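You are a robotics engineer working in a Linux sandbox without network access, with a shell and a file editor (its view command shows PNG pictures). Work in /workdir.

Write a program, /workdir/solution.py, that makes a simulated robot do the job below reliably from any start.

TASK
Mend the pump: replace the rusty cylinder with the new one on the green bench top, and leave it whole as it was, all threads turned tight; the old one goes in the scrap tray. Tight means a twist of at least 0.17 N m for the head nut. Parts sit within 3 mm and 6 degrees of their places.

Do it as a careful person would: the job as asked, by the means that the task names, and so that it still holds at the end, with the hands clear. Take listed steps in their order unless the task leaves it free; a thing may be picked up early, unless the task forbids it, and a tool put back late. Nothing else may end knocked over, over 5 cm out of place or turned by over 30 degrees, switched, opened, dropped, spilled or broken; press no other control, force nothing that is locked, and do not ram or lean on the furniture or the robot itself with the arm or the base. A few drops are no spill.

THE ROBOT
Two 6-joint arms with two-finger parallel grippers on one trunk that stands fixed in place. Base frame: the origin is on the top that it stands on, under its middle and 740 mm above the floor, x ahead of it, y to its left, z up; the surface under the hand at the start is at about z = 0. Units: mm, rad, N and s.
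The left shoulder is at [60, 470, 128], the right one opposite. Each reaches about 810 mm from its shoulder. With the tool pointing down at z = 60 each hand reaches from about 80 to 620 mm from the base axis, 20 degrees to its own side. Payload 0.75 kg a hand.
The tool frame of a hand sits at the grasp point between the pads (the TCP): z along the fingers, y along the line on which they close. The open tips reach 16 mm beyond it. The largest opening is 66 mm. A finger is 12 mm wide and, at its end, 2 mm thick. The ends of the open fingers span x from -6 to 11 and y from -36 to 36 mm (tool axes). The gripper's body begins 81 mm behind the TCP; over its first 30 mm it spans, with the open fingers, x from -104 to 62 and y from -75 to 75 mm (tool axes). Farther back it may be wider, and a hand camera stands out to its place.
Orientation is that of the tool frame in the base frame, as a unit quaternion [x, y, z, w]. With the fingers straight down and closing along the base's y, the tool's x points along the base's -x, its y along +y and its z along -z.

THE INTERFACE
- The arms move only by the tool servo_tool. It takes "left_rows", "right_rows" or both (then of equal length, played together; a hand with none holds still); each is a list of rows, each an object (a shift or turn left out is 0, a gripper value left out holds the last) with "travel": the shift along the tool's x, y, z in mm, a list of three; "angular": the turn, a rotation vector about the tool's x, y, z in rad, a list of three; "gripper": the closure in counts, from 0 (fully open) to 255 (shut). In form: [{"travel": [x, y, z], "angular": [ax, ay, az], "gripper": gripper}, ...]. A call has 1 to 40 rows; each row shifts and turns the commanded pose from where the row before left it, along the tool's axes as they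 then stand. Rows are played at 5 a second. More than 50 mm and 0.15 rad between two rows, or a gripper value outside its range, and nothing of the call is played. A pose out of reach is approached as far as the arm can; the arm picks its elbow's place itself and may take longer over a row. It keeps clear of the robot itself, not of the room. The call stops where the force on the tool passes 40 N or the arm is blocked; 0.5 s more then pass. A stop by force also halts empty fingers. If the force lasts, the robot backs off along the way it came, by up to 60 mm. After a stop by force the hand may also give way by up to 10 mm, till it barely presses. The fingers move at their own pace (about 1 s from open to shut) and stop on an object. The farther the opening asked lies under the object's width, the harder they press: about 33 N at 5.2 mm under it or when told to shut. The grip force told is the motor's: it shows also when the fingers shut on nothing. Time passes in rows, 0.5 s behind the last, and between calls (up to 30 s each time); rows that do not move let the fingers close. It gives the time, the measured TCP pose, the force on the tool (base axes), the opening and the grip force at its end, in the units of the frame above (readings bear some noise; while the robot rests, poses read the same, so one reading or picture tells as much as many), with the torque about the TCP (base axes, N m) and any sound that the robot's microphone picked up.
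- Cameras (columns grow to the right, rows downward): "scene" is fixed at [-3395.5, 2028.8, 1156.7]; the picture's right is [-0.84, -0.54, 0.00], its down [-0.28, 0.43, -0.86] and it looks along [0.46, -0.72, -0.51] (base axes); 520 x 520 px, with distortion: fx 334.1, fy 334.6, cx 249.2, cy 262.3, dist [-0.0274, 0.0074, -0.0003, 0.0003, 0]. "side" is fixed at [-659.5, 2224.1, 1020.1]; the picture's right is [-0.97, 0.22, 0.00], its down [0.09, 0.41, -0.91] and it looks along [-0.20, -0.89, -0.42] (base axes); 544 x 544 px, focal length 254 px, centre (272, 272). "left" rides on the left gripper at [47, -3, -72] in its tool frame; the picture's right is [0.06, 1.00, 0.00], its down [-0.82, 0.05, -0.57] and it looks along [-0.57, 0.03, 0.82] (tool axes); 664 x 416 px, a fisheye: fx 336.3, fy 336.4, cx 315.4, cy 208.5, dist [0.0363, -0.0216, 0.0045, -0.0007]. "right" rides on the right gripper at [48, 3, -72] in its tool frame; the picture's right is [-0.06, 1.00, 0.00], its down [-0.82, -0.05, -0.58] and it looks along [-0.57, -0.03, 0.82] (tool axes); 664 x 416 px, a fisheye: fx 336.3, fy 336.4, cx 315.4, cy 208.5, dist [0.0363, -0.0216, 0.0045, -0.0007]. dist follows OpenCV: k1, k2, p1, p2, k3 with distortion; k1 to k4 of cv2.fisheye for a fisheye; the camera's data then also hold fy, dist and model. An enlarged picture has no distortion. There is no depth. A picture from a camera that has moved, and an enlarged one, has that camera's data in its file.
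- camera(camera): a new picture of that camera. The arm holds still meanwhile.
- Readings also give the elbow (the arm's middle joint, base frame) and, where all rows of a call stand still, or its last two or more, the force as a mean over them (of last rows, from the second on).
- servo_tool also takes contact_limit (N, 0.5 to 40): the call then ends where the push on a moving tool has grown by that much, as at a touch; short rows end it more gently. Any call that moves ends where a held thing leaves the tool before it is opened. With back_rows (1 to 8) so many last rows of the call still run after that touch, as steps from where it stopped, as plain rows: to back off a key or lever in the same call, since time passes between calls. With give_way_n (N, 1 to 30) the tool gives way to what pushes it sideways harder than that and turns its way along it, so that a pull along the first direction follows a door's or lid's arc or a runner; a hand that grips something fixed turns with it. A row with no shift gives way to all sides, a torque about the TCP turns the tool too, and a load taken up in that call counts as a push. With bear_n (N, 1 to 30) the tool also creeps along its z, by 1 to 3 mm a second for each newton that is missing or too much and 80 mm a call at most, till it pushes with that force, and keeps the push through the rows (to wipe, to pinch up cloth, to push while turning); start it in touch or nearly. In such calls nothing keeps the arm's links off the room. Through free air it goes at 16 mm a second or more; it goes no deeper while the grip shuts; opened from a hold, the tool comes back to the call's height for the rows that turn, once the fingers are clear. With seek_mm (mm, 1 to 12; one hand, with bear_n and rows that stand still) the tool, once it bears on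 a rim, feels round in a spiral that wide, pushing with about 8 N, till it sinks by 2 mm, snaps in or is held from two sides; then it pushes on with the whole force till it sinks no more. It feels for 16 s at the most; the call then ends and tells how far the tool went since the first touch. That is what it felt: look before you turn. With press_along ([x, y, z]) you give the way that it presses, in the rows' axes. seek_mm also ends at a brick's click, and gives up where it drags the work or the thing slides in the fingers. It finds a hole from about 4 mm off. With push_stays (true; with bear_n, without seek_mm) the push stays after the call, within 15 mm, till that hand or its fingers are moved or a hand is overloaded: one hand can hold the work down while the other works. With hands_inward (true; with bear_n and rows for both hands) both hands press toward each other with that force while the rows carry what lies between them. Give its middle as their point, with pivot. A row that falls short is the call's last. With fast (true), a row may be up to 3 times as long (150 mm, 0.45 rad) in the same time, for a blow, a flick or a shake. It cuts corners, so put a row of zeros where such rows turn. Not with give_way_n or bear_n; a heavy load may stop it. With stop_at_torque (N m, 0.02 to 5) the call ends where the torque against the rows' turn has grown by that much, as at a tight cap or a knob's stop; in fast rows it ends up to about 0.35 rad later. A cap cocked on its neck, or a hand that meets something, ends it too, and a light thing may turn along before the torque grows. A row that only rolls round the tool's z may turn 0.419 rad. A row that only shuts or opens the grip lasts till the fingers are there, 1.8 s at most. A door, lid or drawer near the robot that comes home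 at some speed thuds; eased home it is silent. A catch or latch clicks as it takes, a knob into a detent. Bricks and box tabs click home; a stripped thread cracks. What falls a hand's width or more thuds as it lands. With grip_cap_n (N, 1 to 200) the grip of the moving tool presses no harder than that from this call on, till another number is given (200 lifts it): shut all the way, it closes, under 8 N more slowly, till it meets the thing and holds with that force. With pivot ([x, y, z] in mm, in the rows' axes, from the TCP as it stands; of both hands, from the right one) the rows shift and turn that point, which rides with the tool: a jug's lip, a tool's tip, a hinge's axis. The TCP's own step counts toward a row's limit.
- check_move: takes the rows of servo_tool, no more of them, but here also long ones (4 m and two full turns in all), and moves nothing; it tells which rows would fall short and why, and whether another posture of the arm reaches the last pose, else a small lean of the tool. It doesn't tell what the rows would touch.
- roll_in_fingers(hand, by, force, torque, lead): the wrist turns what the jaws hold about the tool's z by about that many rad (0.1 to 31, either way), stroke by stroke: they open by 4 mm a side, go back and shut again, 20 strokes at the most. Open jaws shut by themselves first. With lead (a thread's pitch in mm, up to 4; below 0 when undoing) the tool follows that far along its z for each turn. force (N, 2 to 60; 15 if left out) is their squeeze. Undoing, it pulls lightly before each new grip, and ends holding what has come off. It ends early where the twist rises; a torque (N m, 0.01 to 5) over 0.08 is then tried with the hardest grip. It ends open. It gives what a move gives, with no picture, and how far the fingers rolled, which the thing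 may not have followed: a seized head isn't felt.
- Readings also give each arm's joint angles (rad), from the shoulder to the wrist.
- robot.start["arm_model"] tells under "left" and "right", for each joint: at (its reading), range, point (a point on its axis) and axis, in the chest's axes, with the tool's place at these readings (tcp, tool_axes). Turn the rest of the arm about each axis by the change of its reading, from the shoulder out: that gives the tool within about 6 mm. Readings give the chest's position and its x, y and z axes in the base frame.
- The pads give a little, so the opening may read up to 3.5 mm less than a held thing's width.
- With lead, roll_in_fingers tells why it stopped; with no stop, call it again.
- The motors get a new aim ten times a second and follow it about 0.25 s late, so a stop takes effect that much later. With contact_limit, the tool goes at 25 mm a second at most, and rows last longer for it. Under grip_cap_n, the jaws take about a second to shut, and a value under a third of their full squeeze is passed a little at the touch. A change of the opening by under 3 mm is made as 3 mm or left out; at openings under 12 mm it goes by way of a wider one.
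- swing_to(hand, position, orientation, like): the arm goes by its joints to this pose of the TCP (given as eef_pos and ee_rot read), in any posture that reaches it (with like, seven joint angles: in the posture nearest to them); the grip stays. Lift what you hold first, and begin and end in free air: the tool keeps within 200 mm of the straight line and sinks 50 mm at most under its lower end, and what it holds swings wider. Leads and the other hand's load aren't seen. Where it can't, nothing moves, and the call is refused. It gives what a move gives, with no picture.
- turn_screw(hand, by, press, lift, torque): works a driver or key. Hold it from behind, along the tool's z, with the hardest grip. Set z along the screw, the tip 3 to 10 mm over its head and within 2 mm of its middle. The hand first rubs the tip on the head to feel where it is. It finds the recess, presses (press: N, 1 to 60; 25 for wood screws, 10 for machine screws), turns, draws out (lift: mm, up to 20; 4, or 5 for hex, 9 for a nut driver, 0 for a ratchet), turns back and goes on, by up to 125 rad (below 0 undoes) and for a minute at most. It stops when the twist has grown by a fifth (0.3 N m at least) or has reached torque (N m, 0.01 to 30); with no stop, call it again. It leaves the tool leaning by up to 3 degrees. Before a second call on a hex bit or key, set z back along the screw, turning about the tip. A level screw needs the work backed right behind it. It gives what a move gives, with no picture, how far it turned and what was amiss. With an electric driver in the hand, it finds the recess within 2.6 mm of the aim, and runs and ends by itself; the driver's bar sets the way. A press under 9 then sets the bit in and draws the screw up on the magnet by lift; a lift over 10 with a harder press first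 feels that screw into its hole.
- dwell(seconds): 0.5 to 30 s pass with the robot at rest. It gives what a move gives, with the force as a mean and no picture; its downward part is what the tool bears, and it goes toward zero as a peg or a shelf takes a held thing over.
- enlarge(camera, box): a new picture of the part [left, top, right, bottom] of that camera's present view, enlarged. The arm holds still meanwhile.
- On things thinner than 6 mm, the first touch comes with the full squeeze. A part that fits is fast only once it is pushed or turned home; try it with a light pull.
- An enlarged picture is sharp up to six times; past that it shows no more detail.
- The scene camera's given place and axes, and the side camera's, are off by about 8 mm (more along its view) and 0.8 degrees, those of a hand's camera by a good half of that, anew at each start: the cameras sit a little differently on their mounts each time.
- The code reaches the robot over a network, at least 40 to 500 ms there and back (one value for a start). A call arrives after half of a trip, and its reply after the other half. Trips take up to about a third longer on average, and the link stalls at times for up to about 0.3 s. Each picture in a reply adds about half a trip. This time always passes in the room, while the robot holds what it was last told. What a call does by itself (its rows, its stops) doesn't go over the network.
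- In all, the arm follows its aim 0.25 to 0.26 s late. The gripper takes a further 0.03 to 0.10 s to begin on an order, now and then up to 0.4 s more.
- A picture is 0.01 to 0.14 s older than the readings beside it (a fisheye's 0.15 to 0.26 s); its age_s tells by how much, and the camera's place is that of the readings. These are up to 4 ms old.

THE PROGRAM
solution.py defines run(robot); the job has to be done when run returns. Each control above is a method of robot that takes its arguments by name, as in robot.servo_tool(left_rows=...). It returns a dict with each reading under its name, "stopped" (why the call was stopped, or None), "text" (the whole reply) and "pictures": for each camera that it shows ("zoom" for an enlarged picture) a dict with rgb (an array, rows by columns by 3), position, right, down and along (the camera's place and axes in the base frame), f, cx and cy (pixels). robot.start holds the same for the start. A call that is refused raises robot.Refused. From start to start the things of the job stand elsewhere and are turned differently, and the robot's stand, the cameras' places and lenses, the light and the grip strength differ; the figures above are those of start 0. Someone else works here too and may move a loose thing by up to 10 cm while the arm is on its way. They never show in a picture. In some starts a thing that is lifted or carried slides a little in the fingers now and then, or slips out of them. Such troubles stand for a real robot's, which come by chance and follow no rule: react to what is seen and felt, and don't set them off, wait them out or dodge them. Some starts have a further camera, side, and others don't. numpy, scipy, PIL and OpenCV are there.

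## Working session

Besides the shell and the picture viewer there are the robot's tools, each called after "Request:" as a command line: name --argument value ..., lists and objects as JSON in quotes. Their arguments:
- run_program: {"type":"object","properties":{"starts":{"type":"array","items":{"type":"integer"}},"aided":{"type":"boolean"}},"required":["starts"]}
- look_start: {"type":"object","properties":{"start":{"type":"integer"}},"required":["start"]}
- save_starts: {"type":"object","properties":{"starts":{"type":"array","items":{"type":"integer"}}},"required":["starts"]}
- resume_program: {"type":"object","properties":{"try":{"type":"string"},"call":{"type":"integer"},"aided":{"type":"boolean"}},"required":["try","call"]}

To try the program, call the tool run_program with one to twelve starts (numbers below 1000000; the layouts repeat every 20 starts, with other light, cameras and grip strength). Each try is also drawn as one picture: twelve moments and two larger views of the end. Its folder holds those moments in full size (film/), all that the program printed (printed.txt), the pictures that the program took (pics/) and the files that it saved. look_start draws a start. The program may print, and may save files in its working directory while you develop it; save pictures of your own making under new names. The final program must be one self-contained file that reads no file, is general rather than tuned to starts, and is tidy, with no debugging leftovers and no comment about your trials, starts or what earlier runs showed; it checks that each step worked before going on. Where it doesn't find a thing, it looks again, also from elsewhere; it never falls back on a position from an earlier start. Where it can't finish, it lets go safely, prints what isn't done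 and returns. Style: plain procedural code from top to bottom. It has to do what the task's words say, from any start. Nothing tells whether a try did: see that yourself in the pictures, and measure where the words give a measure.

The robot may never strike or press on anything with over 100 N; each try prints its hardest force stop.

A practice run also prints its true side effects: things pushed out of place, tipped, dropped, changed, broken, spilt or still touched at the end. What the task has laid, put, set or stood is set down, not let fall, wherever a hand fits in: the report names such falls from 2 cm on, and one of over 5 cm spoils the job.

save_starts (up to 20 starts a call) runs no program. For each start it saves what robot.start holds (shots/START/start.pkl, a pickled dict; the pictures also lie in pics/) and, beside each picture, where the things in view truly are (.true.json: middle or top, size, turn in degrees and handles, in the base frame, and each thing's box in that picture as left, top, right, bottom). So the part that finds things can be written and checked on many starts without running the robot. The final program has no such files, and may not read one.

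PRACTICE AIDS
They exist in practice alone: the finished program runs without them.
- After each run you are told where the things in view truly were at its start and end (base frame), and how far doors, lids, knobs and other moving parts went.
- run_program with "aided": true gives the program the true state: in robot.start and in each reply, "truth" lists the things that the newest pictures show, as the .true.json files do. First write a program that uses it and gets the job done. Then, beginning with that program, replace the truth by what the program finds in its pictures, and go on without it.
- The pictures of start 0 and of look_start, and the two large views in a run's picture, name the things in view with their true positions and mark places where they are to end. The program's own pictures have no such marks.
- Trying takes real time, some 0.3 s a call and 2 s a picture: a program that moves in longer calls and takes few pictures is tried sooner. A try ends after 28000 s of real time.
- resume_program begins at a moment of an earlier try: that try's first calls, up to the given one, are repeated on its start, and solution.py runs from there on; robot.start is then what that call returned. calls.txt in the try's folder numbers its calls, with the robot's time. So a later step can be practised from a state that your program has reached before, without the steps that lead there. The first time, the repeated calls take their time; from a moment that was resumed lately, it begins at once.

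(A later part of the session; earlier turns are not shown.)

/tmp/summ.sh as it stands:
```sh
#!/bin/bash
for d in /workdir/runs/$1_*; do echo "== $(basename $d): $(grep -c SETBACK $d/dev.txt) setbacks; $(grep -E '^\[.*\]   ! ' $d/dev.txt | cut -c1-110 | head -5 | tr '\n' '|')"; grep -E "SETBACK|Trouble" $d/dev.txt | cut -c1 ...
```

View /workdir/v/x.png

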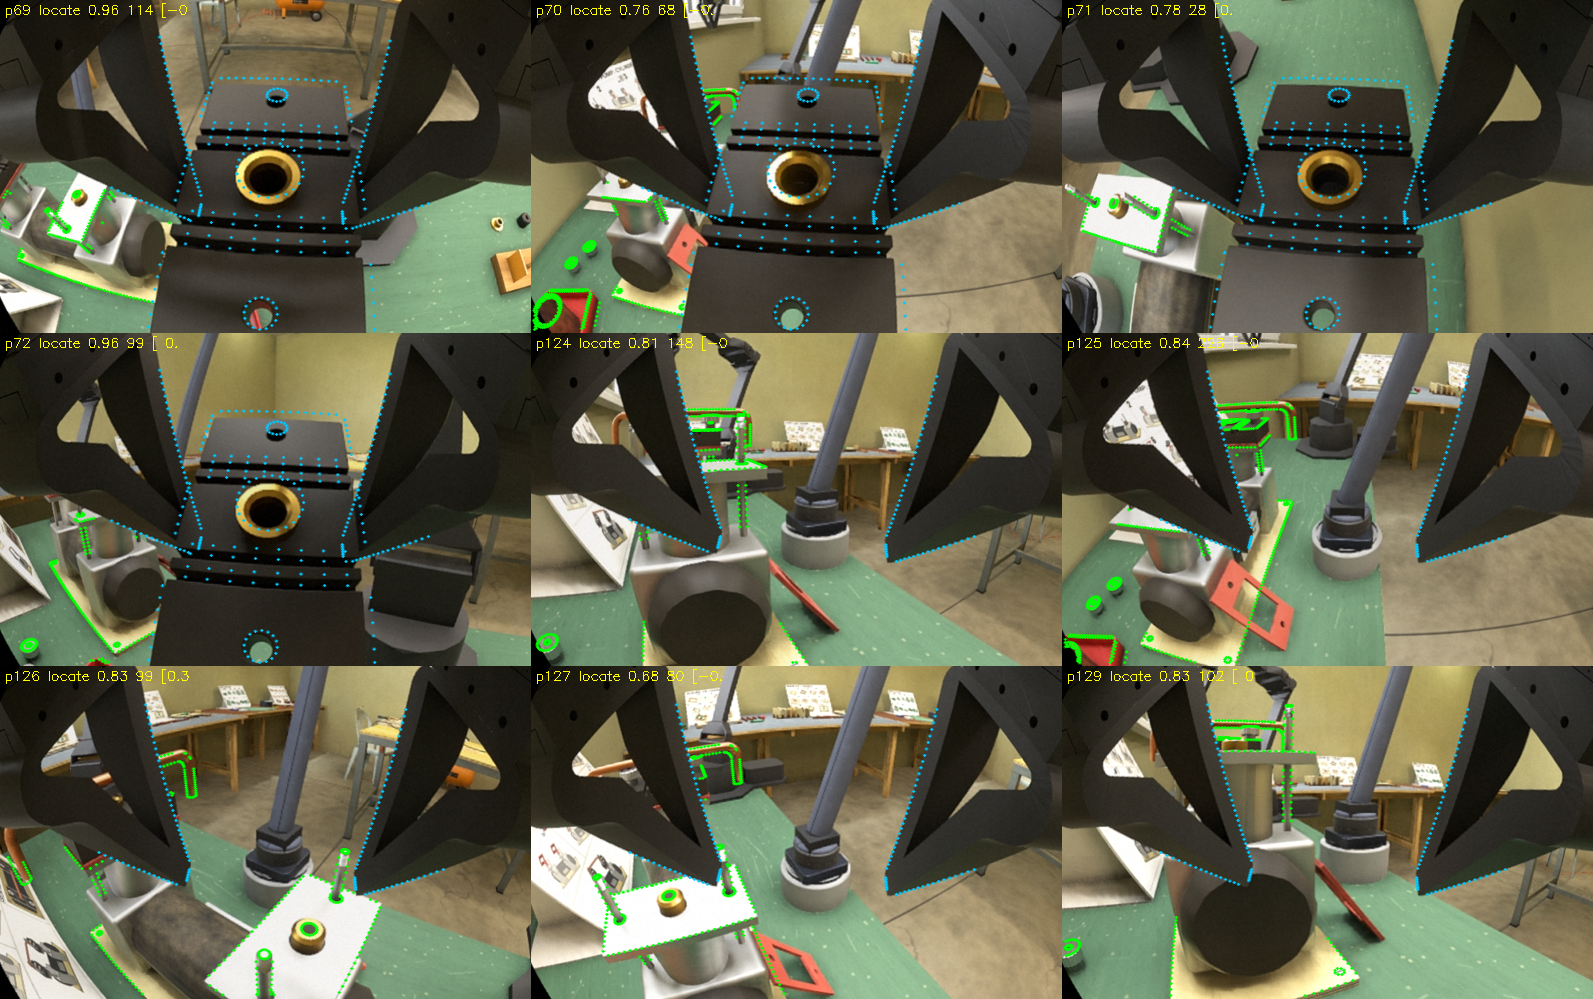

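Request:
run_program --starts '[616,617,618,619,620,621,622,623,624,625,626,627]'

```text
start 616: the program ran to its end; ended at 2599 s after 1114 calls; force stops 0; side effects: none; picture: runs/082_start616/film.png
truly, at the start (base frame, mm): cylinder middle [297.0, 107.0, 25.0], turned 119.0 degrees; valve plate middle [175.0, 25.0, 154.0], turned -90.0 degrees; head gasket middle [175.0, 25.0, 160.0], turned -90.0 degrees; head cover middle [175.0, 25.0, 176.0], turned -90.0 degrees; cylinder middle [175.0, -165.0, 125.0], turned -90.0 degrees; valve plate middle [175.0, -165.0, 154.0], turned -90.0 degrees; head gasket middle [175.0, -165.0, 160.0], turned -90.0 degrees; head cover middle [175.0, -165.0, 175.0], turned -90.0 degrees; copper pipe middle [175.0, -70.0, 203.0], turned -90.0 degrees; head nut middle [136.0, 25.0, 194.0], turned -90.0 degrees; head nut middle [214.0, 25.0, 194.0], turned -90.0 degrees; head nut middle [136.0, -165.0, 194.0], turned -90.0 degrees; head nut middle [214.0, -165.0, 194.0], turned -90.0 degrees; rusty cylinder middle [175.0, 25.0, 125.0], turned -90.0 degrees; pump scrap top [179.0, 213.0, 4.0], turned -82.0 degrees; scrap tray middle [179.0, 213.0, 13.0], turned -82.0 degrees
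truly, at the end (base frame, mm): cylinder middle [176.0, 25.0, 125.0], turned 149.0 degrees; valve plate middle [176.0, 25.0, 154.0], turned -90.0 degrees; outlet valve middle [484.0, -9.0, 9.0], turned -73.0 degrees; head gasket middle [332.0, 315.0, 2.0], turned -90.0 degrees; head cover middle [332.0, 315.0, 18.0], turned -90.0 degrees; cylinder middle [175.0, -165.0, 125.0], turned -90.0 degrees; valve plate middle [175.0, -165.0, 154.0], turned -90.0 degrees; head gasket middle [175.0, -165.0, 160.0], turned -90.0 degrees; head cover middle [175.0, -165.0, 175.0], turned -90.0 degrees; copper pipe middle [270.0, 493.0, 5.0], turned -120.0 degrees; head nut middle [78.0, 183.0, 10.0], turned -147.0 degrees; head nut middle [346.0, 181.0, 10.0], turned 93.0 degrees; head nut middle [136.0, -165.0, 194.0], turned -90.0 degrees; rusty cylinder middle [179.0, 214.0, 29.0], turned -90.0 degrees; pump scrap top [179.0, 213.0, 4.0], turned -82.0 degrees; leaflet middle [381.0, -348.0, 133.0], turned -93.0 degrees
Setback: the plate slipped out of the fingers.
Setback: the pipe is not where it was.
Setback: the valve is not where it was.
Setback: the valve lies where no hand gets at it.
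Setback: the valve lies where no hand gets at it.
Setback: the valve is not where it was.
Setback: the valve lies where no hand gets at it.
Setback: the valve is not where it was.
Stopped: the valve is not found. Not done: build head, fit nuts, fit pipe.

start 617: the program ran to its end; ended at 1014 s after 546 calls; force stops 0; side effects: none; picture: runs/082_start617/film.png
truly, at the start (base frame, mm): cylinder middle [296.0, 55.0, 25.0], turned -42.0 degrees; valve plate middle [175.0, 125.0, 154.0], turned -90.0 degrees; head gasket middle [175.0, 125.0, 160.0], turned -90.0 degrees; head cover middle [175.0, 125.0, 176.0], turned -90.0 degrees; cylinder middle [175.0, -65.0, 125.0], turned -90.0 degrees; valve plate middle [175.0, -65.0, 154.0], turned -90.0 degrees; head gasket middle [175.0, -65.0, 160.0], turned -90.0 degrees; head cover middle [175.0, -65.0, 175.0], turned -90.0 degrees; copper pipe middle [175.0, 30.0, 203.0], turned -90.0 degrees; head nut middle [136.0, 125.0, 194.0], turned -90.0 degrees; head nut middle [214.0, 125.0, 194.0], turned -90.0 degrees; head nut middle [136.0, -65.0, 194.0], turned -90.0 degrees; head nut middle [214.0, -65.0, 194.0], turned -90.0 degrees; rusty cylinder middle [175.0, 125.0, 125.0], turned -90.0 degrees; pump scrap top [244.0, 294.0, 4.0], turned -100.0 degrees; leaflet middle [355.0, -233.0, 133.0], turned -90.0 degrees
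truly, at the end (base frame, mm): cylinder middle [175.0, 125.0, 125.0], turned -12.0 degrees; valve plate middle [174.0, 125.0, 154.0], turned -90.0 degrees; head gasket middle [175.0, 125.0, 160.0], turned -90.0 degrees; head cover middle [175.0, 125.0, 175.0], turned -90.0 degrees; cylinder middle [175.0, -65.0, 125.0], turned -90.0 degrees; valve plate middle [175.0, -65.0, 154.0], turned -90.0 degrees; head gasket middle [175.0, -65.0, 160.0], turned -90.0 degrees; head cover middle [175.0, -65.0, 175.0], turned -90.0 degrees; copper pipe middle [175.0, 29.0, 203.0], turned -90.0 degrees; head nut middle [136.0, 125.0, 194.0], turned 45.0 degrees; head nut middle [214.0, 125.0, 194.0], turned -17.0 degrees; head nut middle [136.0, -65.0, 194.0], turned -90.0 degrees; head nut middle [214.0, -65.0, 194.0], turned -90.0 degrees; rusty cylinder middle [244.0, 294.0, 29.0], turned -60.0 degrees; pump scrap top [244.0, 294.0, 4.0], turned -100.0 degrees; leaflet middle [355.0, -233.0, 133.0], turned -90.0 degrees
The pump is mended.

start 618: the program ran to its end; ended at 1030 s after 569 calls; force stops 0; side effects: none; picture: runs/082_start618/film.png
truly, at the start (base frame, mm): cylinder middle [57.0, -299.0, 25.0], turned 177.0 degrees; valve plate middle [175.0, 25.0, 154.0], turned -90.0 degrees; head gasket middle [175.0, 25.0, 160.0], turned -90.0 degrees; head cover middle [175.0, 25.0, 176.0], turned -90.0 degrees; cylinder middle [175.0, -165.0, 125.0], turned -90.0 degrees; head gasket middle [175.0, -165.0, 160.0], turned -90.0 degrees; head cover middle [175.0, -165.0, 175.0], turned -90.0 degrees; copper pipe middle [175.0, -70.0, 203.0], turned -90.0 degrees; head nut middle [136.0, 25.0, 194.0], turned -90.0 degrees; head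 nut middle [214.0, 25.0, 194.0], turned -90.0 degrees; head nut middle [136.0, -165.0, 194.0], turned -90.0 degrees; head nut middle [214.0, -165.0, 194.0], turned -90.0 degrees; rusty cylinder middle [175.0, 25.0, 125.0], turned -90.0 degrees; pump scrap top [227.0, 213.0, 4.0], turned -64.0 degrees; leaflet middle [352.0, -308.0, 133.0], turned -93.0 degrees; chip shield middle [200.0, 640.0, 29.0], turned 0.0 degrees
truly, at the end (base frame, mm): cylinder middle [175.0, 25.0, 125.0], turned 132.0 degrees; valve plate middle [175.0, 25.0, 154.0], turned -90.0 degrees; head gasket middle [176.0, 26.0, 160.0], turned -90.0 degrees; head cover middle [176.0, 26.0, 175.0], turned -90.0 degrees; cylinder middle [175.0, -165.0, 125.0], turned -90.0 degrees; valve plate middle [175.0, -165.0, 154.0], turned -90.0 degrees; head gasket middle [175.0, -165.0, 160.0], turned -90.0 degrees; head cover middle [175.0, -165.0, 175.0], turned -90.0 degrees; copper pipe middle [175.0, -69.0, 203.0], turned -90.0 degrees; head nut middle [136.0, 25.0, 194.0], turned 27.0 degrees; head nut middle [214.0, 25.0, 194.0], turned -13.0 degrees; head nut middle [136.0, -165.0, 194.0], turned -90.0 degrees; head nut middle [214.0, -165.0, 194.0], turned -90.0 degrees; rusty cylinder middle [228.0, 212.0, 29.0], turned -90.0 degrees; pump scrap top [227.0, 213.0, 4.0], turned -64.0 degrees; leaflet middle [352.0, -308.0, 133.0], turned -93.0 degrees
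The pump is mended.

start 619: the program ran to its end; ended at 1033 s after 548 calls; force stops 0; side effects: none; picture: runs/082_start619/film.png
truly, at the start (base frame, mm): cylinder middle [87.0, -299.0, 25.0], turned 36.0 degrees; head gasket middle [175.0, 125.0, 160.0], turned -90.0 degrees; head cover middle [175.0, 125.0, 176.0], turned -90.0 degrees; cylinder middle [175.0, -65.0, 125.0], turned -90.0 degrees; valve plate middle [175.0, -65.0, 154.0], turned -90.0 degrees; head gasket middle [175.0, -65.0, 160.0], turned -90.0 degrees; head cover middle [175.0, -65.0, 175.0], turned -90.0 degrees; copper pipe middle [175.0, 30.0, 203.0], turned -90.0 degrees; head nut middle [136.0, 125.0, 194.0], turned -90.0 degrees; head nut middle [214.0, 125.0, 194.0], turned -90.0 degrees; head nut middle [214.0, -65.0, 194.0], turned -90.0 degrees; rusty cylinder middle [175.0, 125.0, 125.0], turned -90.0 degrees; pump scrap top [295.0, 299.0, 4.0], turned -58.0 degrees; leaflet middle [356.0, -256.0, 133.0], turned -91.0 degrees; scrap tray middle [295.0, 299.0, 13.0], turned -58.0 degrees
truly, at the end (base frame, mm): cylinder middle [175.0, 125.0, 125.0], turned 115.0 degrees; valve plate middle [174.0, 125.0, 154.0], turned -90.0 degrees; head gasket middle [175.0, 125.0, 160.0], turned -90.0 degrees; head cover middle [175.0, 125.0, 175.0], turned -90.0 degrees; cylinder middle [175.0, -65.0, 125.0], turned -90.0 degrees; valve plate middle [175.0, -65.0, 154.0], turned -90.0 degrees; head gasket middle [175.0, -65.0, 160.0], turned -90.0 degrees; head cover middle [175.0, -65.0, 175.0], turned -90.0 degrees; copper pipe middle [175.0, 30.0, 203.0], turned -90.0 degrees; head nut middle [214.0, 125.0, 194.0], turned -10.0 degrees; head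 nut middle [136.0, -65.0, 194.0], turned -90.0 degrees; head nut middle [214.0, -65.0, 194.0], turned -90.0 degrees; rusty cylinder middle [296.0, 299.0, 29.0], turned -89.0 degrees; pump scrap top [295.0, 299.0, 4.0], turned -58.0 degrees; leaflet middle [356.0, -256.0, 133.0], turned -91.0 degrees; scrap tray middle [295.0, 299.0, 13.0], turned -58.0 degrees
The pump is mended.

start 620: the program ran to its end; ended at 1419 s after 729 calls; force stops 0; side effects: none; picture: runs/082_start620/film.png
truly, at the start (base frame, mm): cylinder middle [357.0, 84.0, 25.0], turned -99.0 degrees; head gasket middle [175.0, 75.0, 160.0], turned -90.0 degrees; head cover middle [175.0, 75.0, 176.0], turned -90.0 degrees; cylinder middle [175.0, -115.0, 125.0], turned -90.0 degrees; valve plate middle [175.0, -115.0, 154.0], turned -90.0 degrees; head gasket middle [175.0, -115.0, 160.0], turned -90.0 degrees; head cover middle [175.0, -115.0, 175.0], turned -90.0 degrees; copper pipe middle [175.0, -20.0, 203.0], turned -90.0 degrees; head nut middle [136.0, 75.0, 194.0], turned -90.0 degrees; head nut middle [214.0, 75.0, 194.0], turned -90.0 degrees; head nut middle [136.0, -115.0, 194.0], turned -90.0 degrees; head nut middle [214.0, -115.0, 194.0], turned -90.0 degrees; rusty cylinder middle [175.0, 75.0, 125.0], turned -90.0 degrees; pump scrap top [317.0, 217.0, 4.0], turned -122.0 degrees; leaflet middle [387.0, -242.0, 133.0], turned -88.0 degrees; scrap tray middle [317.0, 217.0, 13.0], turned -122.0 degrees
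truly, at the end (base frame, mm): cylinder middle [175.0, 74.0, 125.0], turned -54.0 degrees; valve plate middle [175.0, 74.0, 154.0], turned -90.0 degrees; head gasket middle [175.0, 75.0, 160.0], turned -90.0 degrees; head cover middle [175.0, 75.0, 175.0], turned -90.0 degrees; cylinder middle [175.0, -115.0, 125.0], turned -90.0 degrees; valve plate middle [175.0, -115.0, 154.0], turned -90.0 degrees; head gasket middle [175.0, -115.0, 160.0], turned -90.0 degrees; head cover middle [175.0, -115.0, 175.0], turned -90.0 degrees; copper pipe middle [175.0, -20.0, 203.0], turned -90.0 degrees; head nut middle [136.0, 75.0, 194.0], turned 139.0 degrees; head nut middle [214.0, 75.0, 194.0], turned 3.0 degrees; head nut middle [136.0, -115.0, 194.0], turned -90.0 degrees; head nut middle [214.0, -115.0, 194.0], turned -90.0 degrees; rusty cylinder middle [317.0, 217.0, 29.0], turned -93.0 degrees; pump scrap top [317.0, 217.0, 4.0], turned -122.0 degrees; leaflet middle [387.0, -242.0, 133.0], turned -88.0 degrees
Setback: the nut slipped out of the fingers.
Setback: the nut is not where it was.
Setback: the nut lies where no hand gets at it.
Setback: the nut is not where it was.
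The pump is mended.

start 621: the program ran to its end; ended at 1008 s after 548 calls; force stops 0; side effects: none; picture: runs/082_start621/film.png
truly, at the start (base frame, mm): cylinder middle [179.0, -219.0, 25.0], turned 48.0 degrees; valve plate middle [125.0, 125.0, 154.0], turned -90.0 degrees; head gasket middle [125.0, 125.0, 160.0], turned -90.0 degrees; head cover middle [125.0, 125.0, 176.0], turned -90.0 degrees; cylinder middle [125.0, -65.0, 125.0], turned -90.0 degrees; valve plate middle [125.0, -65.0, 154.0], turned -90.0 degrees; head gasket middle [125.0, -65.0, 160.0], turned -90.0 degrees; head cover middle [125.0, -65.0, 175.0], turned -90.0 degrees; head nut middle [164.0, 125.0, 194.0], turned -90.0 degrees; rusty cylinder middle [125.0, 125.0, 125.0], turned -90.0 degrees; pump scrap top [213.0, 317.0, 4.0], turned -95.0 degrees; leaflet middle [339.0, -265.0, 133.0], turned -90.0 degrees; scrap tray middle [213.0, 317.0, 13.0], turned -95.0 degrees
truly, at the end (base frame, mm): cylinder middle [125.0, 124.0, 125.0], turned 36.0 degrees; valve plate middle [126.0, 124.0, 154.0], turned -90.0 degrees; head gasket middle [125.0, 125.0, 160.0], turned -90.0 degrees; head cover middle [125.0, 125.0, 175.0], turned -90.0 degrees; cylinder middle [125.0, -65.0, 125.0], turned -90.0 degrees; valve plate middle [125.0, -65.0, 154.0], turned -90.0 degrees; head gasket middle [125.0, -65.0, 160.0], turned -90.0 degrees; head cover middle [125.0, -65.0, 175.0], turned -90.0 degrees; copper pipe middle [125.0, 30.0, 203.0], turned -90.0 degrees; head nut middle [86.0, 125.0, 194.0], turned -21.0 degrees; head nut middle [164.0, 125.0, 194.0], turned 43.0 degrees; head nut middle [86.0, -65.0, 194.0], turned -90.0 degrees; head nut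 middle [164.0, -65.0, 194.0], turned -90.0 degrees; rusty cylinder middle [212.0, 317.0, 29.0], turned -90.0 degrees; pump scrap top [213.0, 317.0, 4.0], turned -95.0 degrees; leaflet middle [339.0, -265.0, 133.0], turned -90.0 degrees
The pump is mended.

start 622: the program ran to its end; ended at 1023 s after 549 calls; force stops 0; side effects: none; picture: runs/082_start622/film.png
truly, at the start (base frame, mm): cylinder middle [114.0, -326.0, 25.0], turned -97.0 degrees; valve plate middle [175.0, 25.0, 154.0], turned -90.0 degrees; head gasket middle [175.0, 25.0, 160.0], turned -90.0 degrees; head cover middle [175.0, 25.0, 176.0], turned -90.0 degrees; cylinder middle [175.0, -165.0, 125.0], turned -90.0 degrees; valve plate middle [175.0, -165.0, 154.0], turned -90.0 degrees; head gasket middle [175.0, -165.0, 160.0], turned -90.0 degrees; head cover middle [175.0, -165.0, 175.0], turned -90.0 degrees; copper pipe middle [175.0, -70.0, 203.0], turned -90.0 degrees; head nut middle [136.0, 25.0, 194.0], turned -90.0 degrees; head nut middle [214.0, 25.0, 194.0], turned -90.0 degrees; head nut middle [136.0, -165.0, 194.0], turned -90.0 degrees; head nut middle [214.0, -165.0, 194.0], turned -90.0 degrees; rusty cylinder middle [175.0, 25.0, 125.0], turned -90.0 degrees; pump scrap top [139.0, 223.0, 4.0], turned -111.0 degrees; leaflet middle [369.0, -326.0, 133.0], turned -96.0 degrees
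truly, at the end (base frame, mm): cylinder middle [174.0, 25.0, 125.0], turned 173.0 degrees; valve plate middle [175.0, 24.0, 154.0], turned -90.0 degrees; head gasket middle [176.0, 25.0, 160.0], turned -90.0 degrees; head cover middle [176.0, 25.0, 175.0], turned -90.0 degrees; cylinder middle [175.0, -165.0, 125.0], turned -90.0 degrees; valve plate middle [175.0, -165.0, 154.0], turned -90.0 degrees; head gasket middle [175.0, -165.0, 160.0], turned -90.0 degrees; head cover middle [175.0, -165.0, 175.0], turned -90.0 degrees; copper pipe middle [175.0, -70.0, 203.0], turned -90.0 degrees; head nut middle [136.0, 25.0, 194.0], turned -23.0 degrees; head nut middle [214.0, 25.0, 194.0], turned -5.0 degrees; head nut middle [136.0, -165.0, 194.0], turned -90.0 degrees; head nut middle [214.0, -165.0, 194.0], turned -90.0 degrees; rusty cylinder middle [138.0, 223.0, 29.0], turned -90.0 degrees; pump scrap top [139.0, 223.0, 4.0], turned -111.0 degrees; leaflet middle [369.0, -326.0, 133.0], turned -96.0 degrees
The pump is mended.

start 623: the program ran to its end; ended at 1026 s after 541 calls; force stops 0; side effects: none; picture: runs/082_start623/film.png
truly, at the start (base frame, mm): cylinder middle [186.0, -297.0, 25.0], turned -50.0 degrees; valve plate middle [125.0, 75.0, 154.0], turned -90.0 degrees; head gasket middle [125.0, 75.0, 160.0], turned -90.0 degrees; head cover middle [125.0, 75.0, 176.0], turned -90.0 degrees; cylinder middle [125.0, -115.0, 125.0], turned -90.0 degrees; head gasket middle [125.0, -115.0, 160.0], turned -90.0 degrees; head cover middle [125.0, -115.0, 175.0], turned -90.0 degrees; copper pipe middle [125.0, -20.0, 203.0], turned -90.0 degrees; head nut middle [86.0, 75.0, 194.0], turned -90.0 degrees; head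 nut middle [164.0, 75.0, 194.0], turned -90.0 degrees; head nut middle [86.0, -115.0, 194.0], turned -90.0 degrees; head nut middle [164.0, -115.0, 194.0], turned -90.0 degrees; rusty cylinder middle [125.0, 75.0, 125.0], turned -90.0 degrees; pump scrap top [46.0, 237.0, 4.0], turned -54.0 degrees; leaflet middle [342.0, -219.0, 133.0], turned -91.0 degrees; chip shield middle [150.0, 690.0, 29.0], turned 0.0 degrees
truly, at the end (base frame, mm): cylinder middle [125.0, 74.0, 125.0], turned -16.0 degrees; valve plate middle [125.0, 75.0, 154.0], turned -90.0 degrees; head gasket middle [124.0, 76.0, 160.0], turned -90.0 degrees; head cover middle [124.0, 76.0, 175.0], turned -90.0 degrees; cylinder middle [125.0, -115.0, 125.0], turned -90.0 degrees; valve plate middle [125.0, -115.0, 154.0], turned -90.0 degrees; head gasket middle [125.0, -115.0, 160.0], turned -90.0 degrees; head cover middle [125.0, -115.0, 175.0], turned -90.0 degrees; copper pipe middle [125.0, -20.0, 203.0], turned -90.0 degrees; head nut middle [86.0, 75.0, 194.0], turned -16.0 degrees; head nut middle [164.0, 75.0, 194.0], turned -15.0 degrees; head nut middle [86.0, -115.0, 194.0], turned -90.0 degrees; head nut middle [164.0, -115.0, 194.0], turned -90.0 degrees; rusty cylinder middle [46.0, 237.0, 29.0], turned -45.0 degrees; pump scrap top [46.0, 237.0, 4.0], turned -54.0 degrees; leaflet middle [342.0, -219.0, 133.0], turned -91.0 degrees
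The pump is mended.

start 624: the program ran to its end; ended at 1229 s after 585 calls; force stops 0; side effects: none; picture: runs/082_start624/film.png
truly, at the start (base frame, mm): cylinder middle [164.0, -298.0, 25.0], turned 40.0 degrees; valve plate middle [125.0, 75.0, 154.0], turned -90.0 degrees; head gasket middle [125.0, 75.0, 160.0], turned -90.0 degrees; head cover middle [125.0, 75.0, 176.0], turned -90.0 degrees; cylinder middle [125.0, -115.0, 125.0], turned -90.0 degrees; valve plate middle [125.0, -115.0, 154.0], turned -90.0 degrees; head gasket middle [125.0, -115.0, 160.0], turned -90.0 degrees; head cover middle [125.0, -115.0, 175.0], turned -90.0 degrees; copper pipe middle [125.0, -20.0, 203.0], turned -90.0 degrees; head nut middle [164.0, 75.0, 194.0], turned -90.0 degrees; head nut middle [164.0, -115.0, 194.0], turned -90.0 degrees; rusty cylinder middle [125.0, 75.0, 125.0], turned -90.0 degrees; pump scrap top [111.0, 282.0, 4.0], turned -121.0 degrees; leaflet middle [322.0, -326.0, 133.0], turned -91.0 degrees; scrap tray middle [111.0, 282.0, 13.0], turned -121.0 degrees
truly, at the end (base frame, mm): cylinder middle [126.0, 75.0, 125.0], turned 29.0 degrees; valve plate middle [125.0, 75.0, 154.0], turned -90.0 degrees; head gasket middle [124.0, 75.0, 160.0], turned -90.0 degrees; head cover middle [124.0, 75.0, 175.0], turned -90.0 degrees; cylinder middle [125.0, -115.0, 125.0], turned -90.0 degrees; valve plate middle [125.0, -115.0, 154.0], turned -90.0 degrees; head gasket middle [125.0, -115.0, 160.0], turned -90.0 degrees; head cover middle [125.0, -115.0, 175.0], turned -90.0 degrees; copper pipe middle [125.0, -19.0, 203.0], turned -90.0 degrees; head nut middle [86.0, 75.0, 194.0], turned -6.0 degrees;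 head nut middle [164.0, 75.0, 194.0], turned -3.0 degrees; head nut middle [86.0, -115.0, 194.0], turned -90.0 degrees; head nut middle [164.0, -115.0, 194.0], turned -90.0 degrees; rusty cylinder middle [111.0, 281.0, 29.0], turned -90.0 degrees; pump scrap top [111.0, 282.0, 4.0], turned -121.0 degrees; leaflet middle [322.0, -326.0, 133.0], turned -91.0 degrees
Setback: the cylinder is not where it was.
The pump is mended.

start 625: the program ran to its end; ended at 1173 s after 552 calls; force stops 0; side effects: none; picture: runs/082_start625/film.png
truly, at the start (base frame, mm): cylinder middle [91.0, -277.0, 25.0], turned 2.0 degrees; valve plate middle [125.0, 125.0, 154.0], turned -90.0 degrees; head gasket middle [125.0, 125.0, 160.0], turned -90.0 degrees; head cover middle [125.0, 125.0, 176.0], turned -90.0 degrees; cylinder middle [125.0, -65.0, 125.0], turned -90.0 degrees; valve plate middle [125.0, -65.0, 154.0], turned -90.0 degrees; head gasket middle [125.0, -65.0, 160.0], turned -90.0 degrees; head cover middle [125.0, -65.0, 175.0], turned -90.0 degrees; copper pipe middle [125.0, 30.0, 203.0], turned -90.0 degrees; head nut middle [164.0, 125.0, 194.0], turned -90.0 degrees; head nut middle [164.0, -65.0, 194.0], turned -90.0 degrees; rusty cylinder middle [125.0, 125.0, 125.0], turned -90.0 degrees; pump scrap top [273.0, 291.0, 4.0], turned -56.0 degrees; scrap tray middle [273.0, 291.0, 13.0], turned -56.0 degrees; leaflet middle [316.0, -221.0, 133.0], turned -86.0 degrees
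truly, at the end (base frame, mm): cylinder middle [125.0, 124.0, 125.0], turned 66.0 degrees; valve plate middle [125.0, 124.0, 154.0], turned -90.0 degrees; head gasket middle [125.0, 124.0, 160.0], turned -90.0 degrees; head cover middle [125.0, 124.0, 175.0], turned -90.0 degrees; cylinder middle [125.0, -65.0, 125.0], turned -90.0 degrees; valve plate middle [125.0, -65.0, 154.0], turned -90.0 degrees; head gasket middle [125.0, -65.0, 160.0], turned -90.0 degrees; head cover middle [125.0, -65.0, 175.0], turned -90.0 degrees; copper pipe middle [124.0, 29.0, 203.0], turned -90.0 degrees; head nut middle [86.0, 125.0, 194.0], turned 32.0 degrees; head nut middle [164.0, 125.0, 194.0], turned 45.0 degrees; head nut middle [86.0, -65.0, 194.0], turned -90.0 degrees; head nut middle [164.0, -65.0, 194.0], turned -90.0 degrees; rusty cylinder middle [272.0, 288.0, 29.0], turned -90.0 degrees; pump scrap top [273.0, 291.0, 4.0], turned -56.0 degrees; leaflet middle [316.0, -221.0, 133.0], turned -86.0 degrees
The pump is mended.

start 626: the program ran to its end; ended at 1145 s after 578 calls; force stops 0; side effects: none; picture: runs/082_start626/film.png
truly, at the start (base frame, mm): cylinder middle [211.0, -227.0, 25.0], turned 131.0 degrees; head gasket middle [175.0, 125.0, 160.0], turned -90.0 degrees; head cover middle [175.0, 125.0, 176.0], turned -90.0 degrees; cylinder middle [175.0, -65.0, 125.0], turned -90.0 degrees; valve plate middle [175.0, -65.0, 154.0], turned -90.0 degrees; head gasket middle [175.0, -65.0, 160.0], turned -90.0 degrees; head cover middle [175.0, -65.0, 175.0], turned -90.0 degrees; copper pipe middle [175.0, 30.0, 203.0], turned -90.0 degrees; head nut middle [136.0, 125.0, 194.0], turned -90.0 degrees; head nut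 middle [214.0, 125.0, 194.0], turned -90.0 degrees; head nut middle [136.0, -65.0, 194.0], turned -90.0 degrees; head nut middle [214.0, -65.0, 194.0], turned -90.0 degrees; rusty cylinder middle [175.0, 125.0, 125.0], turned -90.0 degrees; pump scrap top [355.0, 140.0, 4.0], turned 113.0 degrees; leaflet middle [370.0, -303.0, 133.0], turned -92.0 degrees; scrap tray middle [355.0, 140.0, 13.0], turned 113.0 degrees
truly, at the end (base frame, mm): cylinder middle [175.0, 126.0, 125.0], turned 136.0 degrees; valve plate middle [175.0, 125.0, 154.0], turned -90.0 degrees; head gasket middle [175.0, 124.0, 160.0], turned -90.0 degrees; head cover middle [176.0, 125.0, 175.0], turned -91.0 degrees; cylinder middle [175.0, -65.0, 125.0], turned -90.0 degrees; valve plate middle [175.0, -65.0, 154.0], turned -90.0 degrees; head gasket middle [175.0, -65.0, 160.0], turned -90.0 degrees; head cover middle [175.0, -65.0, 175.0], turned -90.0 degrees; copper pipe middle [176.0, 30.0, 203.0], turned -90.0 degrees; head nut middle [214.0, 125.0, 194.0], turned -10.0 degrees; head nut middle [136.0, -65.0, 194.0], turned -90.0 degrees; head nut middle [214.0, -65.0, 194.0], turned -90.0 degrees; rusty cylinder middle [354.0, 139.0, 29.0], turned -60.0 degrees; pump scrap top [355.0, 140.0, 4.0], turned 113.0 degrees; leaflet middle [370.0, -303.0, 133.0], turned -92.0 degrees; scrap tray middle [355.0, 140.0, 13.0], turned 113.0 degrees
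The pump is mended.

start 627: the program ran to its end; ended at 1165 s after 616 calls; force stops 0; side effects: none; picture: runs/082_start627/film.png
truly, at the start (base frame, mm): cylinder middle [120.0, -334.0, 25.0], turned -121.0 degrees; valve plate middle [125.0, 75.0, 154.0], turned -90.0 degrees; head gasket middle [125.0, 75.0, 160.0], turned -90.0 degrees; head cover middle [125.0, 75.0, 176.0], turned -90.0 degrees; cylinder middle [125.0, -115.0, 125.0], turned -90.0 degrees; valve plate middle [125.0, -115.0, 154.0], turned -90.0 degrees; head gasket middle [125.0, -115.0, 160.0], turned -90.0 degrees; head cover middle [125.0, -115.0, 175.0], turned -90.0 degrees; copper pipe middle [125.0, -20.0, 203.0], turned -90.0 degrees; head nut middle [86.0, 75.0, 194.0], turned -90.0 degrees; head nut middle [164.0, 75.0, 194.0], turned -90.0 degrees; head nut middle [86.0, -115.0, 194.0], turned -90.0 degrees; head nut middle [164.0, -115.0, 194.0], turned -90.0 degrees; rusty cylinder middle [125.0, 75.0, 125.0], turned -90.0 degrees; pump scrap top [178.0, 286.0, 4.0], turned -94.0 degrees; leaflet middle [324.0, -361.0, 133.0], turned -91.0 degrees
truly, at the end (base frame, mm): cylinder middle [125.0, 75.0, 125.0], turned -27.0 degrees; valve plate middle [125.0, 75.0, 154.0], turned -90.0 degrees; head gasket middle [124.0, 75.0, 160.0], turned -90.0 degrees; head cover middle [124.0, 75.0, 175.0], turned -90.0 degrees; cylinder middle [125.0, -115.0, 125.0], turned -90.0 degrees; valve plate middle [125.0, -115.0, 154.0], turned -90.0 degrees; head gasket middle [125.0, -115.0, 160.0], turned -90.0 degrees; head cover middle [125.0, -115.0, 175.0], turned -90.0 degrees; copper pipe middle [125.0, -20.0, 203.0], turned -90.0 degrees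; head nut middle [86.0, 75.0, 194.0], turned 45.0 degrees; head nut middle [164.0, 75.0, 194.0], turned -101.0 degrees; head nut middle [86.0, -115.0, 194.0], turned -90.0 degrees; head nut middle [164.0, -115.0, 194.0], turned -90.0 degrees; rusty cylinder middle [178.0, 286.0, 29.0], turned -87.0 degrees; pump scrap top [178.0, 286.0, 4.0], turned -94.0 degrees; leaflet middle [324.0, -361.0, 133.0], turned -91.0 degrees
Setback: the cylinder slipped out of the fingers.
Setback: the nut is not where it was.
The pump is mended.
```

```bash
cd /workdir && /tmp/summ.sh 082; grep -vE "truth|locate" runs/082_start616/dev.txt | sed -n '/CHECKPOINT fit_cylinder/,$p' | grep -v "  guess" | cut -c1-190 | head -130
```

```text
== 082_start616: 8 setbacks; [259 p61]   ! servo_tool stopped in row 9 (left hand): the held thing left the tool; the commanded pose is now|
[259 p61] SETBACK build_head the plate slipped out of the fingers
[456 p114] SETBACK build_head the pipe is not where it was
[513 p129] SETBACK build_head the valve is not where it was
[678 p178] SETBACK build_head the valve lies where no hand gets at it
[730 p194] SETBACK build_head the valve lies where no hand gets at it
[777 p208] SETBACK build_head the valve is not where it was
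[820 p221] SETBACK build_head the valve lies where no hand gets at it
[867 p235] SETBACK build_head the valve is not where it was
    raise Trouble(f"the {shape['kind']} is not found")
<run_path>.Trouble: the valve is not found
== 082_start617: 0 setbacks; 
== 082_start618: 0 setbacks; 
== 082_start619: 0 setbacks; 
== 082_start620: 4 setbacks; [320 p78]   ! servo_tool stopped in row 8 (left hand): the held thing left the tool; the commanded pose is now|
[320 p78] SETBACK fit_nuts the nut slipped out of the fingers
[349 p86] SETBACK fit_nuts the nut is not where it was
[395 p100] SETBACK fit_nuts the nut lies where no hand gets at it
[447 p113] SETBACK fit_nuts the nut is not where it was
== 082_start621: 0 setbacks; 
== 082_start622: 0 setbacks; 
== 082_start623: 0 setbacks; 
== 082_start624: 1 setbacks; 
[210 p51] SETBACK fit_cylinder the cylinder is not where it was
== 082_start625: 0 setbacks; 
== 082_start626: 0 setbacks; 
== 082_start627: 2 setbacks; [191 p45]   ! servo_tool stopped in row 14 (left hand): the held thing left the tool; the commanded pose is no|
[191 p45] SETBACK scrap_cylinder the cylinder slipped out of the fingers
[433 p95] SETBACK fit_nuts the nut is not where it was
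[244 p58] CHECKPOINT fit_cylinder
[247 p59]    spot left 0.99 108 plate [-0.6  0.8 -0.7] [-0.   0.  -0.1] at [155.4  71.7  -0.9]
[247 p59]    spot left 0.83 60 valve [ 0.1 -0.1 -0.4] [ 0.  0. -0.] at [155.5  71.6  -1.3]
[249 p60]    spot left 0.98 116 plate [0.  0.1 0. ] [ 0.1 -0.   0.1] at [155.4  71.7  -0.9]
[249 p60]    spot left 0.92 66 valve [ 0.1 -0.1 -0.2] [ 0. -0.  0.] at [155.5  71.7  -1. ]
[254 p60] close in plate [-0.9  0.3 -2. ] [ 0.1  0.1 -0.2]
[255 p60] grab plate 55.4
[258 p61]    grip left 0.97 115 plate [-0.2  0.2 -0.4] [-0.  -0.2 -0.1] at [155.3  70.   30.6] 0.3
[259 p61]   ! servo_tool stopped in row 9 (left hand): the held thing left the tool; the commanded pose is now the measured one ['heard: thud']
[259 p61] SETBACK build_head the plate slipped out of the fingers
[259 p61] CHECKPOINT call259
[281 p68] closely plate 3 0.90 0.62 [146.  41.   5.] 1
[281 p68]    found right 
[290 p71]    spot right 0.49 105 valve [0. 0. 0.] [0. 0. 0.] at [146.   41.3   0. ]
[312 p78] closely valve 3 0.75 0.66 [309.  61.   9.] 91
[321 p81] closely valve 3 0.48 0.07 [-10. 111. 106.] 171
[330 p84] closely valve 3 0.75 0.02 [-29. 136.  10.] 170
[353 p91] closely valve 3 0.66 0.59 [309.  61.   9.] 90
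[363 p94] closely valve 3 0.56 0.28 [ 90. -94. 198.] 86
[363 p94]    found right 
[369 p94] set right plate left width 55.5 pick 0.0 set 0.0 tilt 0.0 to 0.0 [155. 145.   0.] fails 3.0
[371 p95]    spot left 1.00 94 plate [-0.6  0.3  0.1] [ 0.  -0.1 -0. ] at [145.4  41.5   0.1]
[373 p96]    spot left 0.98 89 plate [-0.2  0.2 -0.1] [ 0.1 -0.2  0. ] at [145.2  41.7  -0.1]
[378 p96] close in plate [1.2 0.7 0.5] [ 0.1 -0.   0.1]
[379 p96] grab plate 55.3
[382 p97]    grip left 0.94 75 plate [ 0.1  0.  -0.6] [-0.1 -0.1 -0.1] at [144.4  43.   34.5] 0.4
[384 p98]    grip left 0.97 78 plate [-0. -0.  0.] [-0. -0.  0.] at [153.8 145.6  42.3] 0.7
[386 p98]    press [0.4 0.3 0.3] [-0.  0. -0.] F [-3.0, 4.9, 0.2] slack [ 1  3  3 -1 -6  2] open 55.3
[390 p99]    spot left 0.97 84 plate [ 0.2 -0.1  0.7] [ 0.  -0.1  0. ] at [156.3 145.6   1. ]
[394 p100]    spot left 0.98 93 plate [-0.7  0.3 -1.1] [ 0. -0.  0.] at [155.6 145.9  -0.1]
[396 p101]    spot left 0.95 81 plate [ 0.3 -0.2  0.1] [ 0.  -0.1  0.1] at [155.9 145.7  -0. ]
[401 p101] close in plate [-1.2  2.4 -1.6] [0.4 0.2 0.3]
[402 p101] grab plate 55.4
[405 p102]    grip left 0.96 86 plate [-0.5  0.1 -0.4] [-0.1 -0.2  0.1] at [155.6 148.9  27.8] 0.6
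[408 p103]    grip left 0.97 87 plate [0.1 0.  2.5] [-0.4  0.7 -0. ] at [  0.3  97.7 208.5] 1.3
[410 p104]    grip left 0.94 81 plate [-0. -0.  0.] [-0.1  0.   0. ] at [  0.5  96.3 194. ] 0.5
[411 p104]   above [-0.   0.2  0.2] [ 0.  -0.1 -0.2]
[412 p104]    press [-1.  -0.8 -0.8] [ 0.  -0.  -0.2] F [-0.4, 3.4, -4.9] slack [-3 -2  4  0 -2  1] open 55.4
[413 p105]    grip left 0.95 82 plate [0. 0. 0.] [-0.1 -0.  -0. ] at [ -1.1  94.2 188.2] 0.1
[414 p105]    press [-1.  -0.9  2.2] [-0.5 -0.2 -0.2] F [-1.9, 3.7, -4.5] slack [-3  5  4  1  2  1] open 55.4
[415 p105]    press [-1.1 -0.5  7.7] [-1.2 -0.4 -0.2] F [0.4, -1.3, 3.6] slack [-3 16  5  1  2  1] open 55.4
[418 p106]    grip left 0.97 83 plate [-0. -0. -0.] [-0.1  0.   0. ] at [ -0.1  94.7 214.6] 0.6
[420 p107]    grip left 0.93 80 plate [-0.  0. -0.] [0. 0. 0.] at [  0.   95.  198.8] 0.1
[421 p107]   above [ 0.  -0.  -0.6] [ 0.  -0.1  0. ]
[422 p107]    press [-0.7 -0.8 -1.3] [-0.1 -0.1 -0.1] F [1.0, -4.0, 0.5] slack [-2 -1  0  1  2  0] open 55.4
[423 p108]    grip left 0.95 82 plate [0. 0. 0.] [-0.  0. -0.] at [ -0.6  94.2 187.7] 0.1
[424 p108]    press [-0.  -0.8  0.2] [-0.1  0.   0. ] F [2.7, -6.4, 1.7] slack [ 0 -3  8 -1 -4 -1] open 55.4
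[425 p108]    press [ 0.5 -0.9 -2.4] [-0.1 -0.1 -0.1] F [2.8, -9.5, 3.4] slack [ 0 -1 -3  1  7  1] open 55.4
[426 p108]    press [-0.6 -0.9  0.5] [-0.   0.  -0.2] F [-0.7, 0.4, -2.2] slack [ -2  -2  14  -1 -12   1] open 55.4
[430 p109]    spot left 0.98 84 plate [ 1.  -0.2 -0. ] [-0.   0.  -0.1] at [  1.   94.8 150. ]
[433 p109] set right pipe left width 7.7 pick -38.0 set -43.0 tilt 0.0 to 80.0 [110. 550.  13.] fails 0.0
[435 p110]    spot left 0.86 85 pipe [-3.7 -1.4 -1. ] [-0.1 -0.1  0. ] at [ -2.3 -95.5 208.1]
[437 p111]    spot left 0.92 84 pipe [-2.5 -0.7 -0.7] [-0.2 -0.2  0.3] at [ -4.8 -96.2 207.4]
[442 p111] close in pipe [-1.7  0.3 -0.8] [ 0.2  0.1 -0.1]
[443 p111] grab pipe 8.7
[446 p112]    grip left 0.95 58 pipe [ 0.4  0.3 -2. ] [-0.4  0.2 -0.1] at [ -4.5 -94.6 255.4] 0.7
[449 p113]    grip left 0.87 52 pipe [ 0.3 -0.  -0.6] [ 0.1  0.2 -0.1] at [105.7 545.   40.9] 80.1
[451 p113]    press [ 0.6 -0.4 -1.3] [0.1 0.  0.1] F [3.4, -1.4, -1.5] slack [-1 -1  4 -1 -5  0] open 8.7
[452 p113]    press [ 1.1 -0.1 -3.3] [-0.  -0.   0.1] F [-0.5, 0.3, 1.0] slack [ 2  2  5 -1 -6  1] open 8.7
[456 p114]    spot left 0.47 44 pipe [0. 0. 0.] [0. 0. 0.] at [112.2 550.2  10.2]
[456 p114] SETBACK build_head the pipe is not where it was
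[456 p114] CHECKPOINT call456
[480 p121] closely pipe 3 0.54 0.47 [113. 552.   5.] 88
[501 p128] closely pipe 3 0.66 0.56 [114. 553.   6.] 90
[501 p128]    found left 
[511 p128] set right valve right width 17.5 pick -47.0 set -23.0 tilt 86.0 to 45.0 [103.  40.   3.] fails 13.0
[513 p129]    spot right 0.10 8 valve [0. 0. 0.] [0. 0. 0.] at [ 82.9 -85.6 197.7]
[513 p129] SETBACK build_head the valve is not where it was
[513 p129] CHECKPOINT call513
[525 p132]    spot left 0.28 58 valve [0. 0. 0.] [0. 0. 0.] at [  1.   94.8 150. ]
[548 p139] closely valve 3 0.38 0.31 [ 12. 175. 144.] 70
[568 p145] closely valve 3 0.47 0.06 [  9. 115. 105.] 20
[591 p152] closely valve 3 0.53 0.12 [-41.  76.  99.] 80
[601 p155] closely valve 3 0.60 0.11 [  45. -117.  158.] 113
[610 p158] closely valve 3 0.50 0.31 [  1. -94. 191.] 92
[634 p165] closely valve 3 0.69 0.61 [315.  61.   5.] 89
[658 p172] closely valve 3 0.41 0.28 [-34. 101. 181.] 89
[667 p175] closely valve 3 0.47 0.28 [-38.  91. 207.] 86
[677 p178] closely valve 3 0.63 0.30 [ 42. -70. 165.] 119
[677 p178]    found right 
[678 p178] SETBACK build_head the valve lies where no hand gets at it
[678 p178] CHECKPOINT call678
[687 p181]    spot left 0.36 77 valve [0. 0. 0.] [0. 0. 0.] at [  1.   94.8 150. ]
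[710 p188] closely valve 3 0.81 0.72 [309.  60.   9.] 91
[720 p191] closely valve 3 0.54 0.12 [ 39. -61. 151.] 83
[729 p194] closely valve 3 0.77 0.22 [   3. -120.  164.] 135
[729 p194]    found right 
[730 p194] SETBACK build_head the valve lies where no hand gets at it
[730 p194] CHECKPOINT call730
[739 p197]    spot left 0.31 66 valve [0. 0. 0.] [0. 0. 0.] at [  1.   94.8 150. ]
[762 p204] closely valve 3 0.79 0.69 [309.  61.   9.] 90
[772 p207] closely valve 3 0.55 0.23 [ -0. -97. 193.] 155
[772 p207]    found right 
[775 p207] set right valve left width 17.5 pick -50.0 set -60.0 tilt 155.0 to 45.0 [253. 546.   3.] fails 0.0
[777 p208]    spot left 0.50 25 valve [0. 0. 0.] [0. 0. 0.] at [   0.2 -101.7  203.1]
[777 p208] SETBACK build_head the valve is not where it was
[777 p208] CHECKPOINT call777
[787 p211]    spot left 0.40 83 valve [0. 0. 0.] [0. 0. 0.] at [  1.   94.8 150. ]
[810 p218] closely valve 3 0.55 0.49 [312.  61.   6.] 88
[819 p221] closely valve 3 0.58 0.31 [ 42. 342.  12.] 90
[819 p221]    found left 
[820 p221] SETBACK build_head the valve lies where no hand gets at it
[820 p221] CHECKPOINT call820
[829 p224]    spot left 0.31 64 valve [0. 0. 0.] [0. 0. 0.] at [  1.   94.8 150. ]
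[852 p231] closely valve 3 0.38 0.20 [ 66. 484.   8.] 135
[862 p234] closely valve 3 0.65 0.34 [ 36. 341.  18.] 88
[862 p234]    found left 
[865 p234] set right valve left width 17.5 pick -52.0 set -38.0 tilt 88.0 to 0.0 [140. 310.  -4.] fails 0.0
[867 p235]    spot left 0.11 8 valve [0. 0. 0.] [0. 0. 0.] at [ 36.8 329.8  17.9]
[867 p235] SETBACK build_head the valve is not where it was
[867 p235] CHECKPOINT call867
[879 p238]    spot left 0.30 61 valve [0. 0. 0.] [0. 0. 0.] at [  1.   94.8 150. ]
[900 p245] closely valve 3 0.45 0.26 [ 63. 483.   9.] 115
[909 p248] closely valve 3 0.41 0.19 [ 32. 339.  20.] 151
[919 p251] closely valve 3 0.54 0.19 [-45. 330.  18.] 88
[944 p258] closely valve 3 0.77 0.67 [311.  60.   7.] 90
[953 p261] closely valve 3 0.54 0.40 [157. 386.  29.] 42
[962 p264] closely valve 3 0.47 0.07 [-29. 230.   3.] 143
[984 p271] closely valve 3 0.46 0.20 [ 45. 340.  11.] 137
[993 p274] closely valve 3 0.52 0.27 [-29. 229.  24.] 40
[1015 p281] closely valve 3 0.48 0.23 [ 45. 341.  14.] 124
[1026 p284] closely valve 3 0.73 0.37 [310.  60.   8.] 94
[1036 p287] closely valve 3 0.43 0.29 [ 37. 346.  17.] 30
[1070 p298] closely valve 3 0.64 0.09 [  45. -117.  162.] 122
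[1080 p301] closely valve 3 0.41 0.28 [-39. 100. 174.] 90
[1090 p304] closely valve 3 0.00 0.00 [ 18. -88. 109.] 162
[1113 p311] closely valve 3 0.80 0.71 [312.  60.   6.] 90
[1113 p311] Traceback (most recent call last):
  File "solution.py", line 2172, in run
    persist(steps[0], arms)
```

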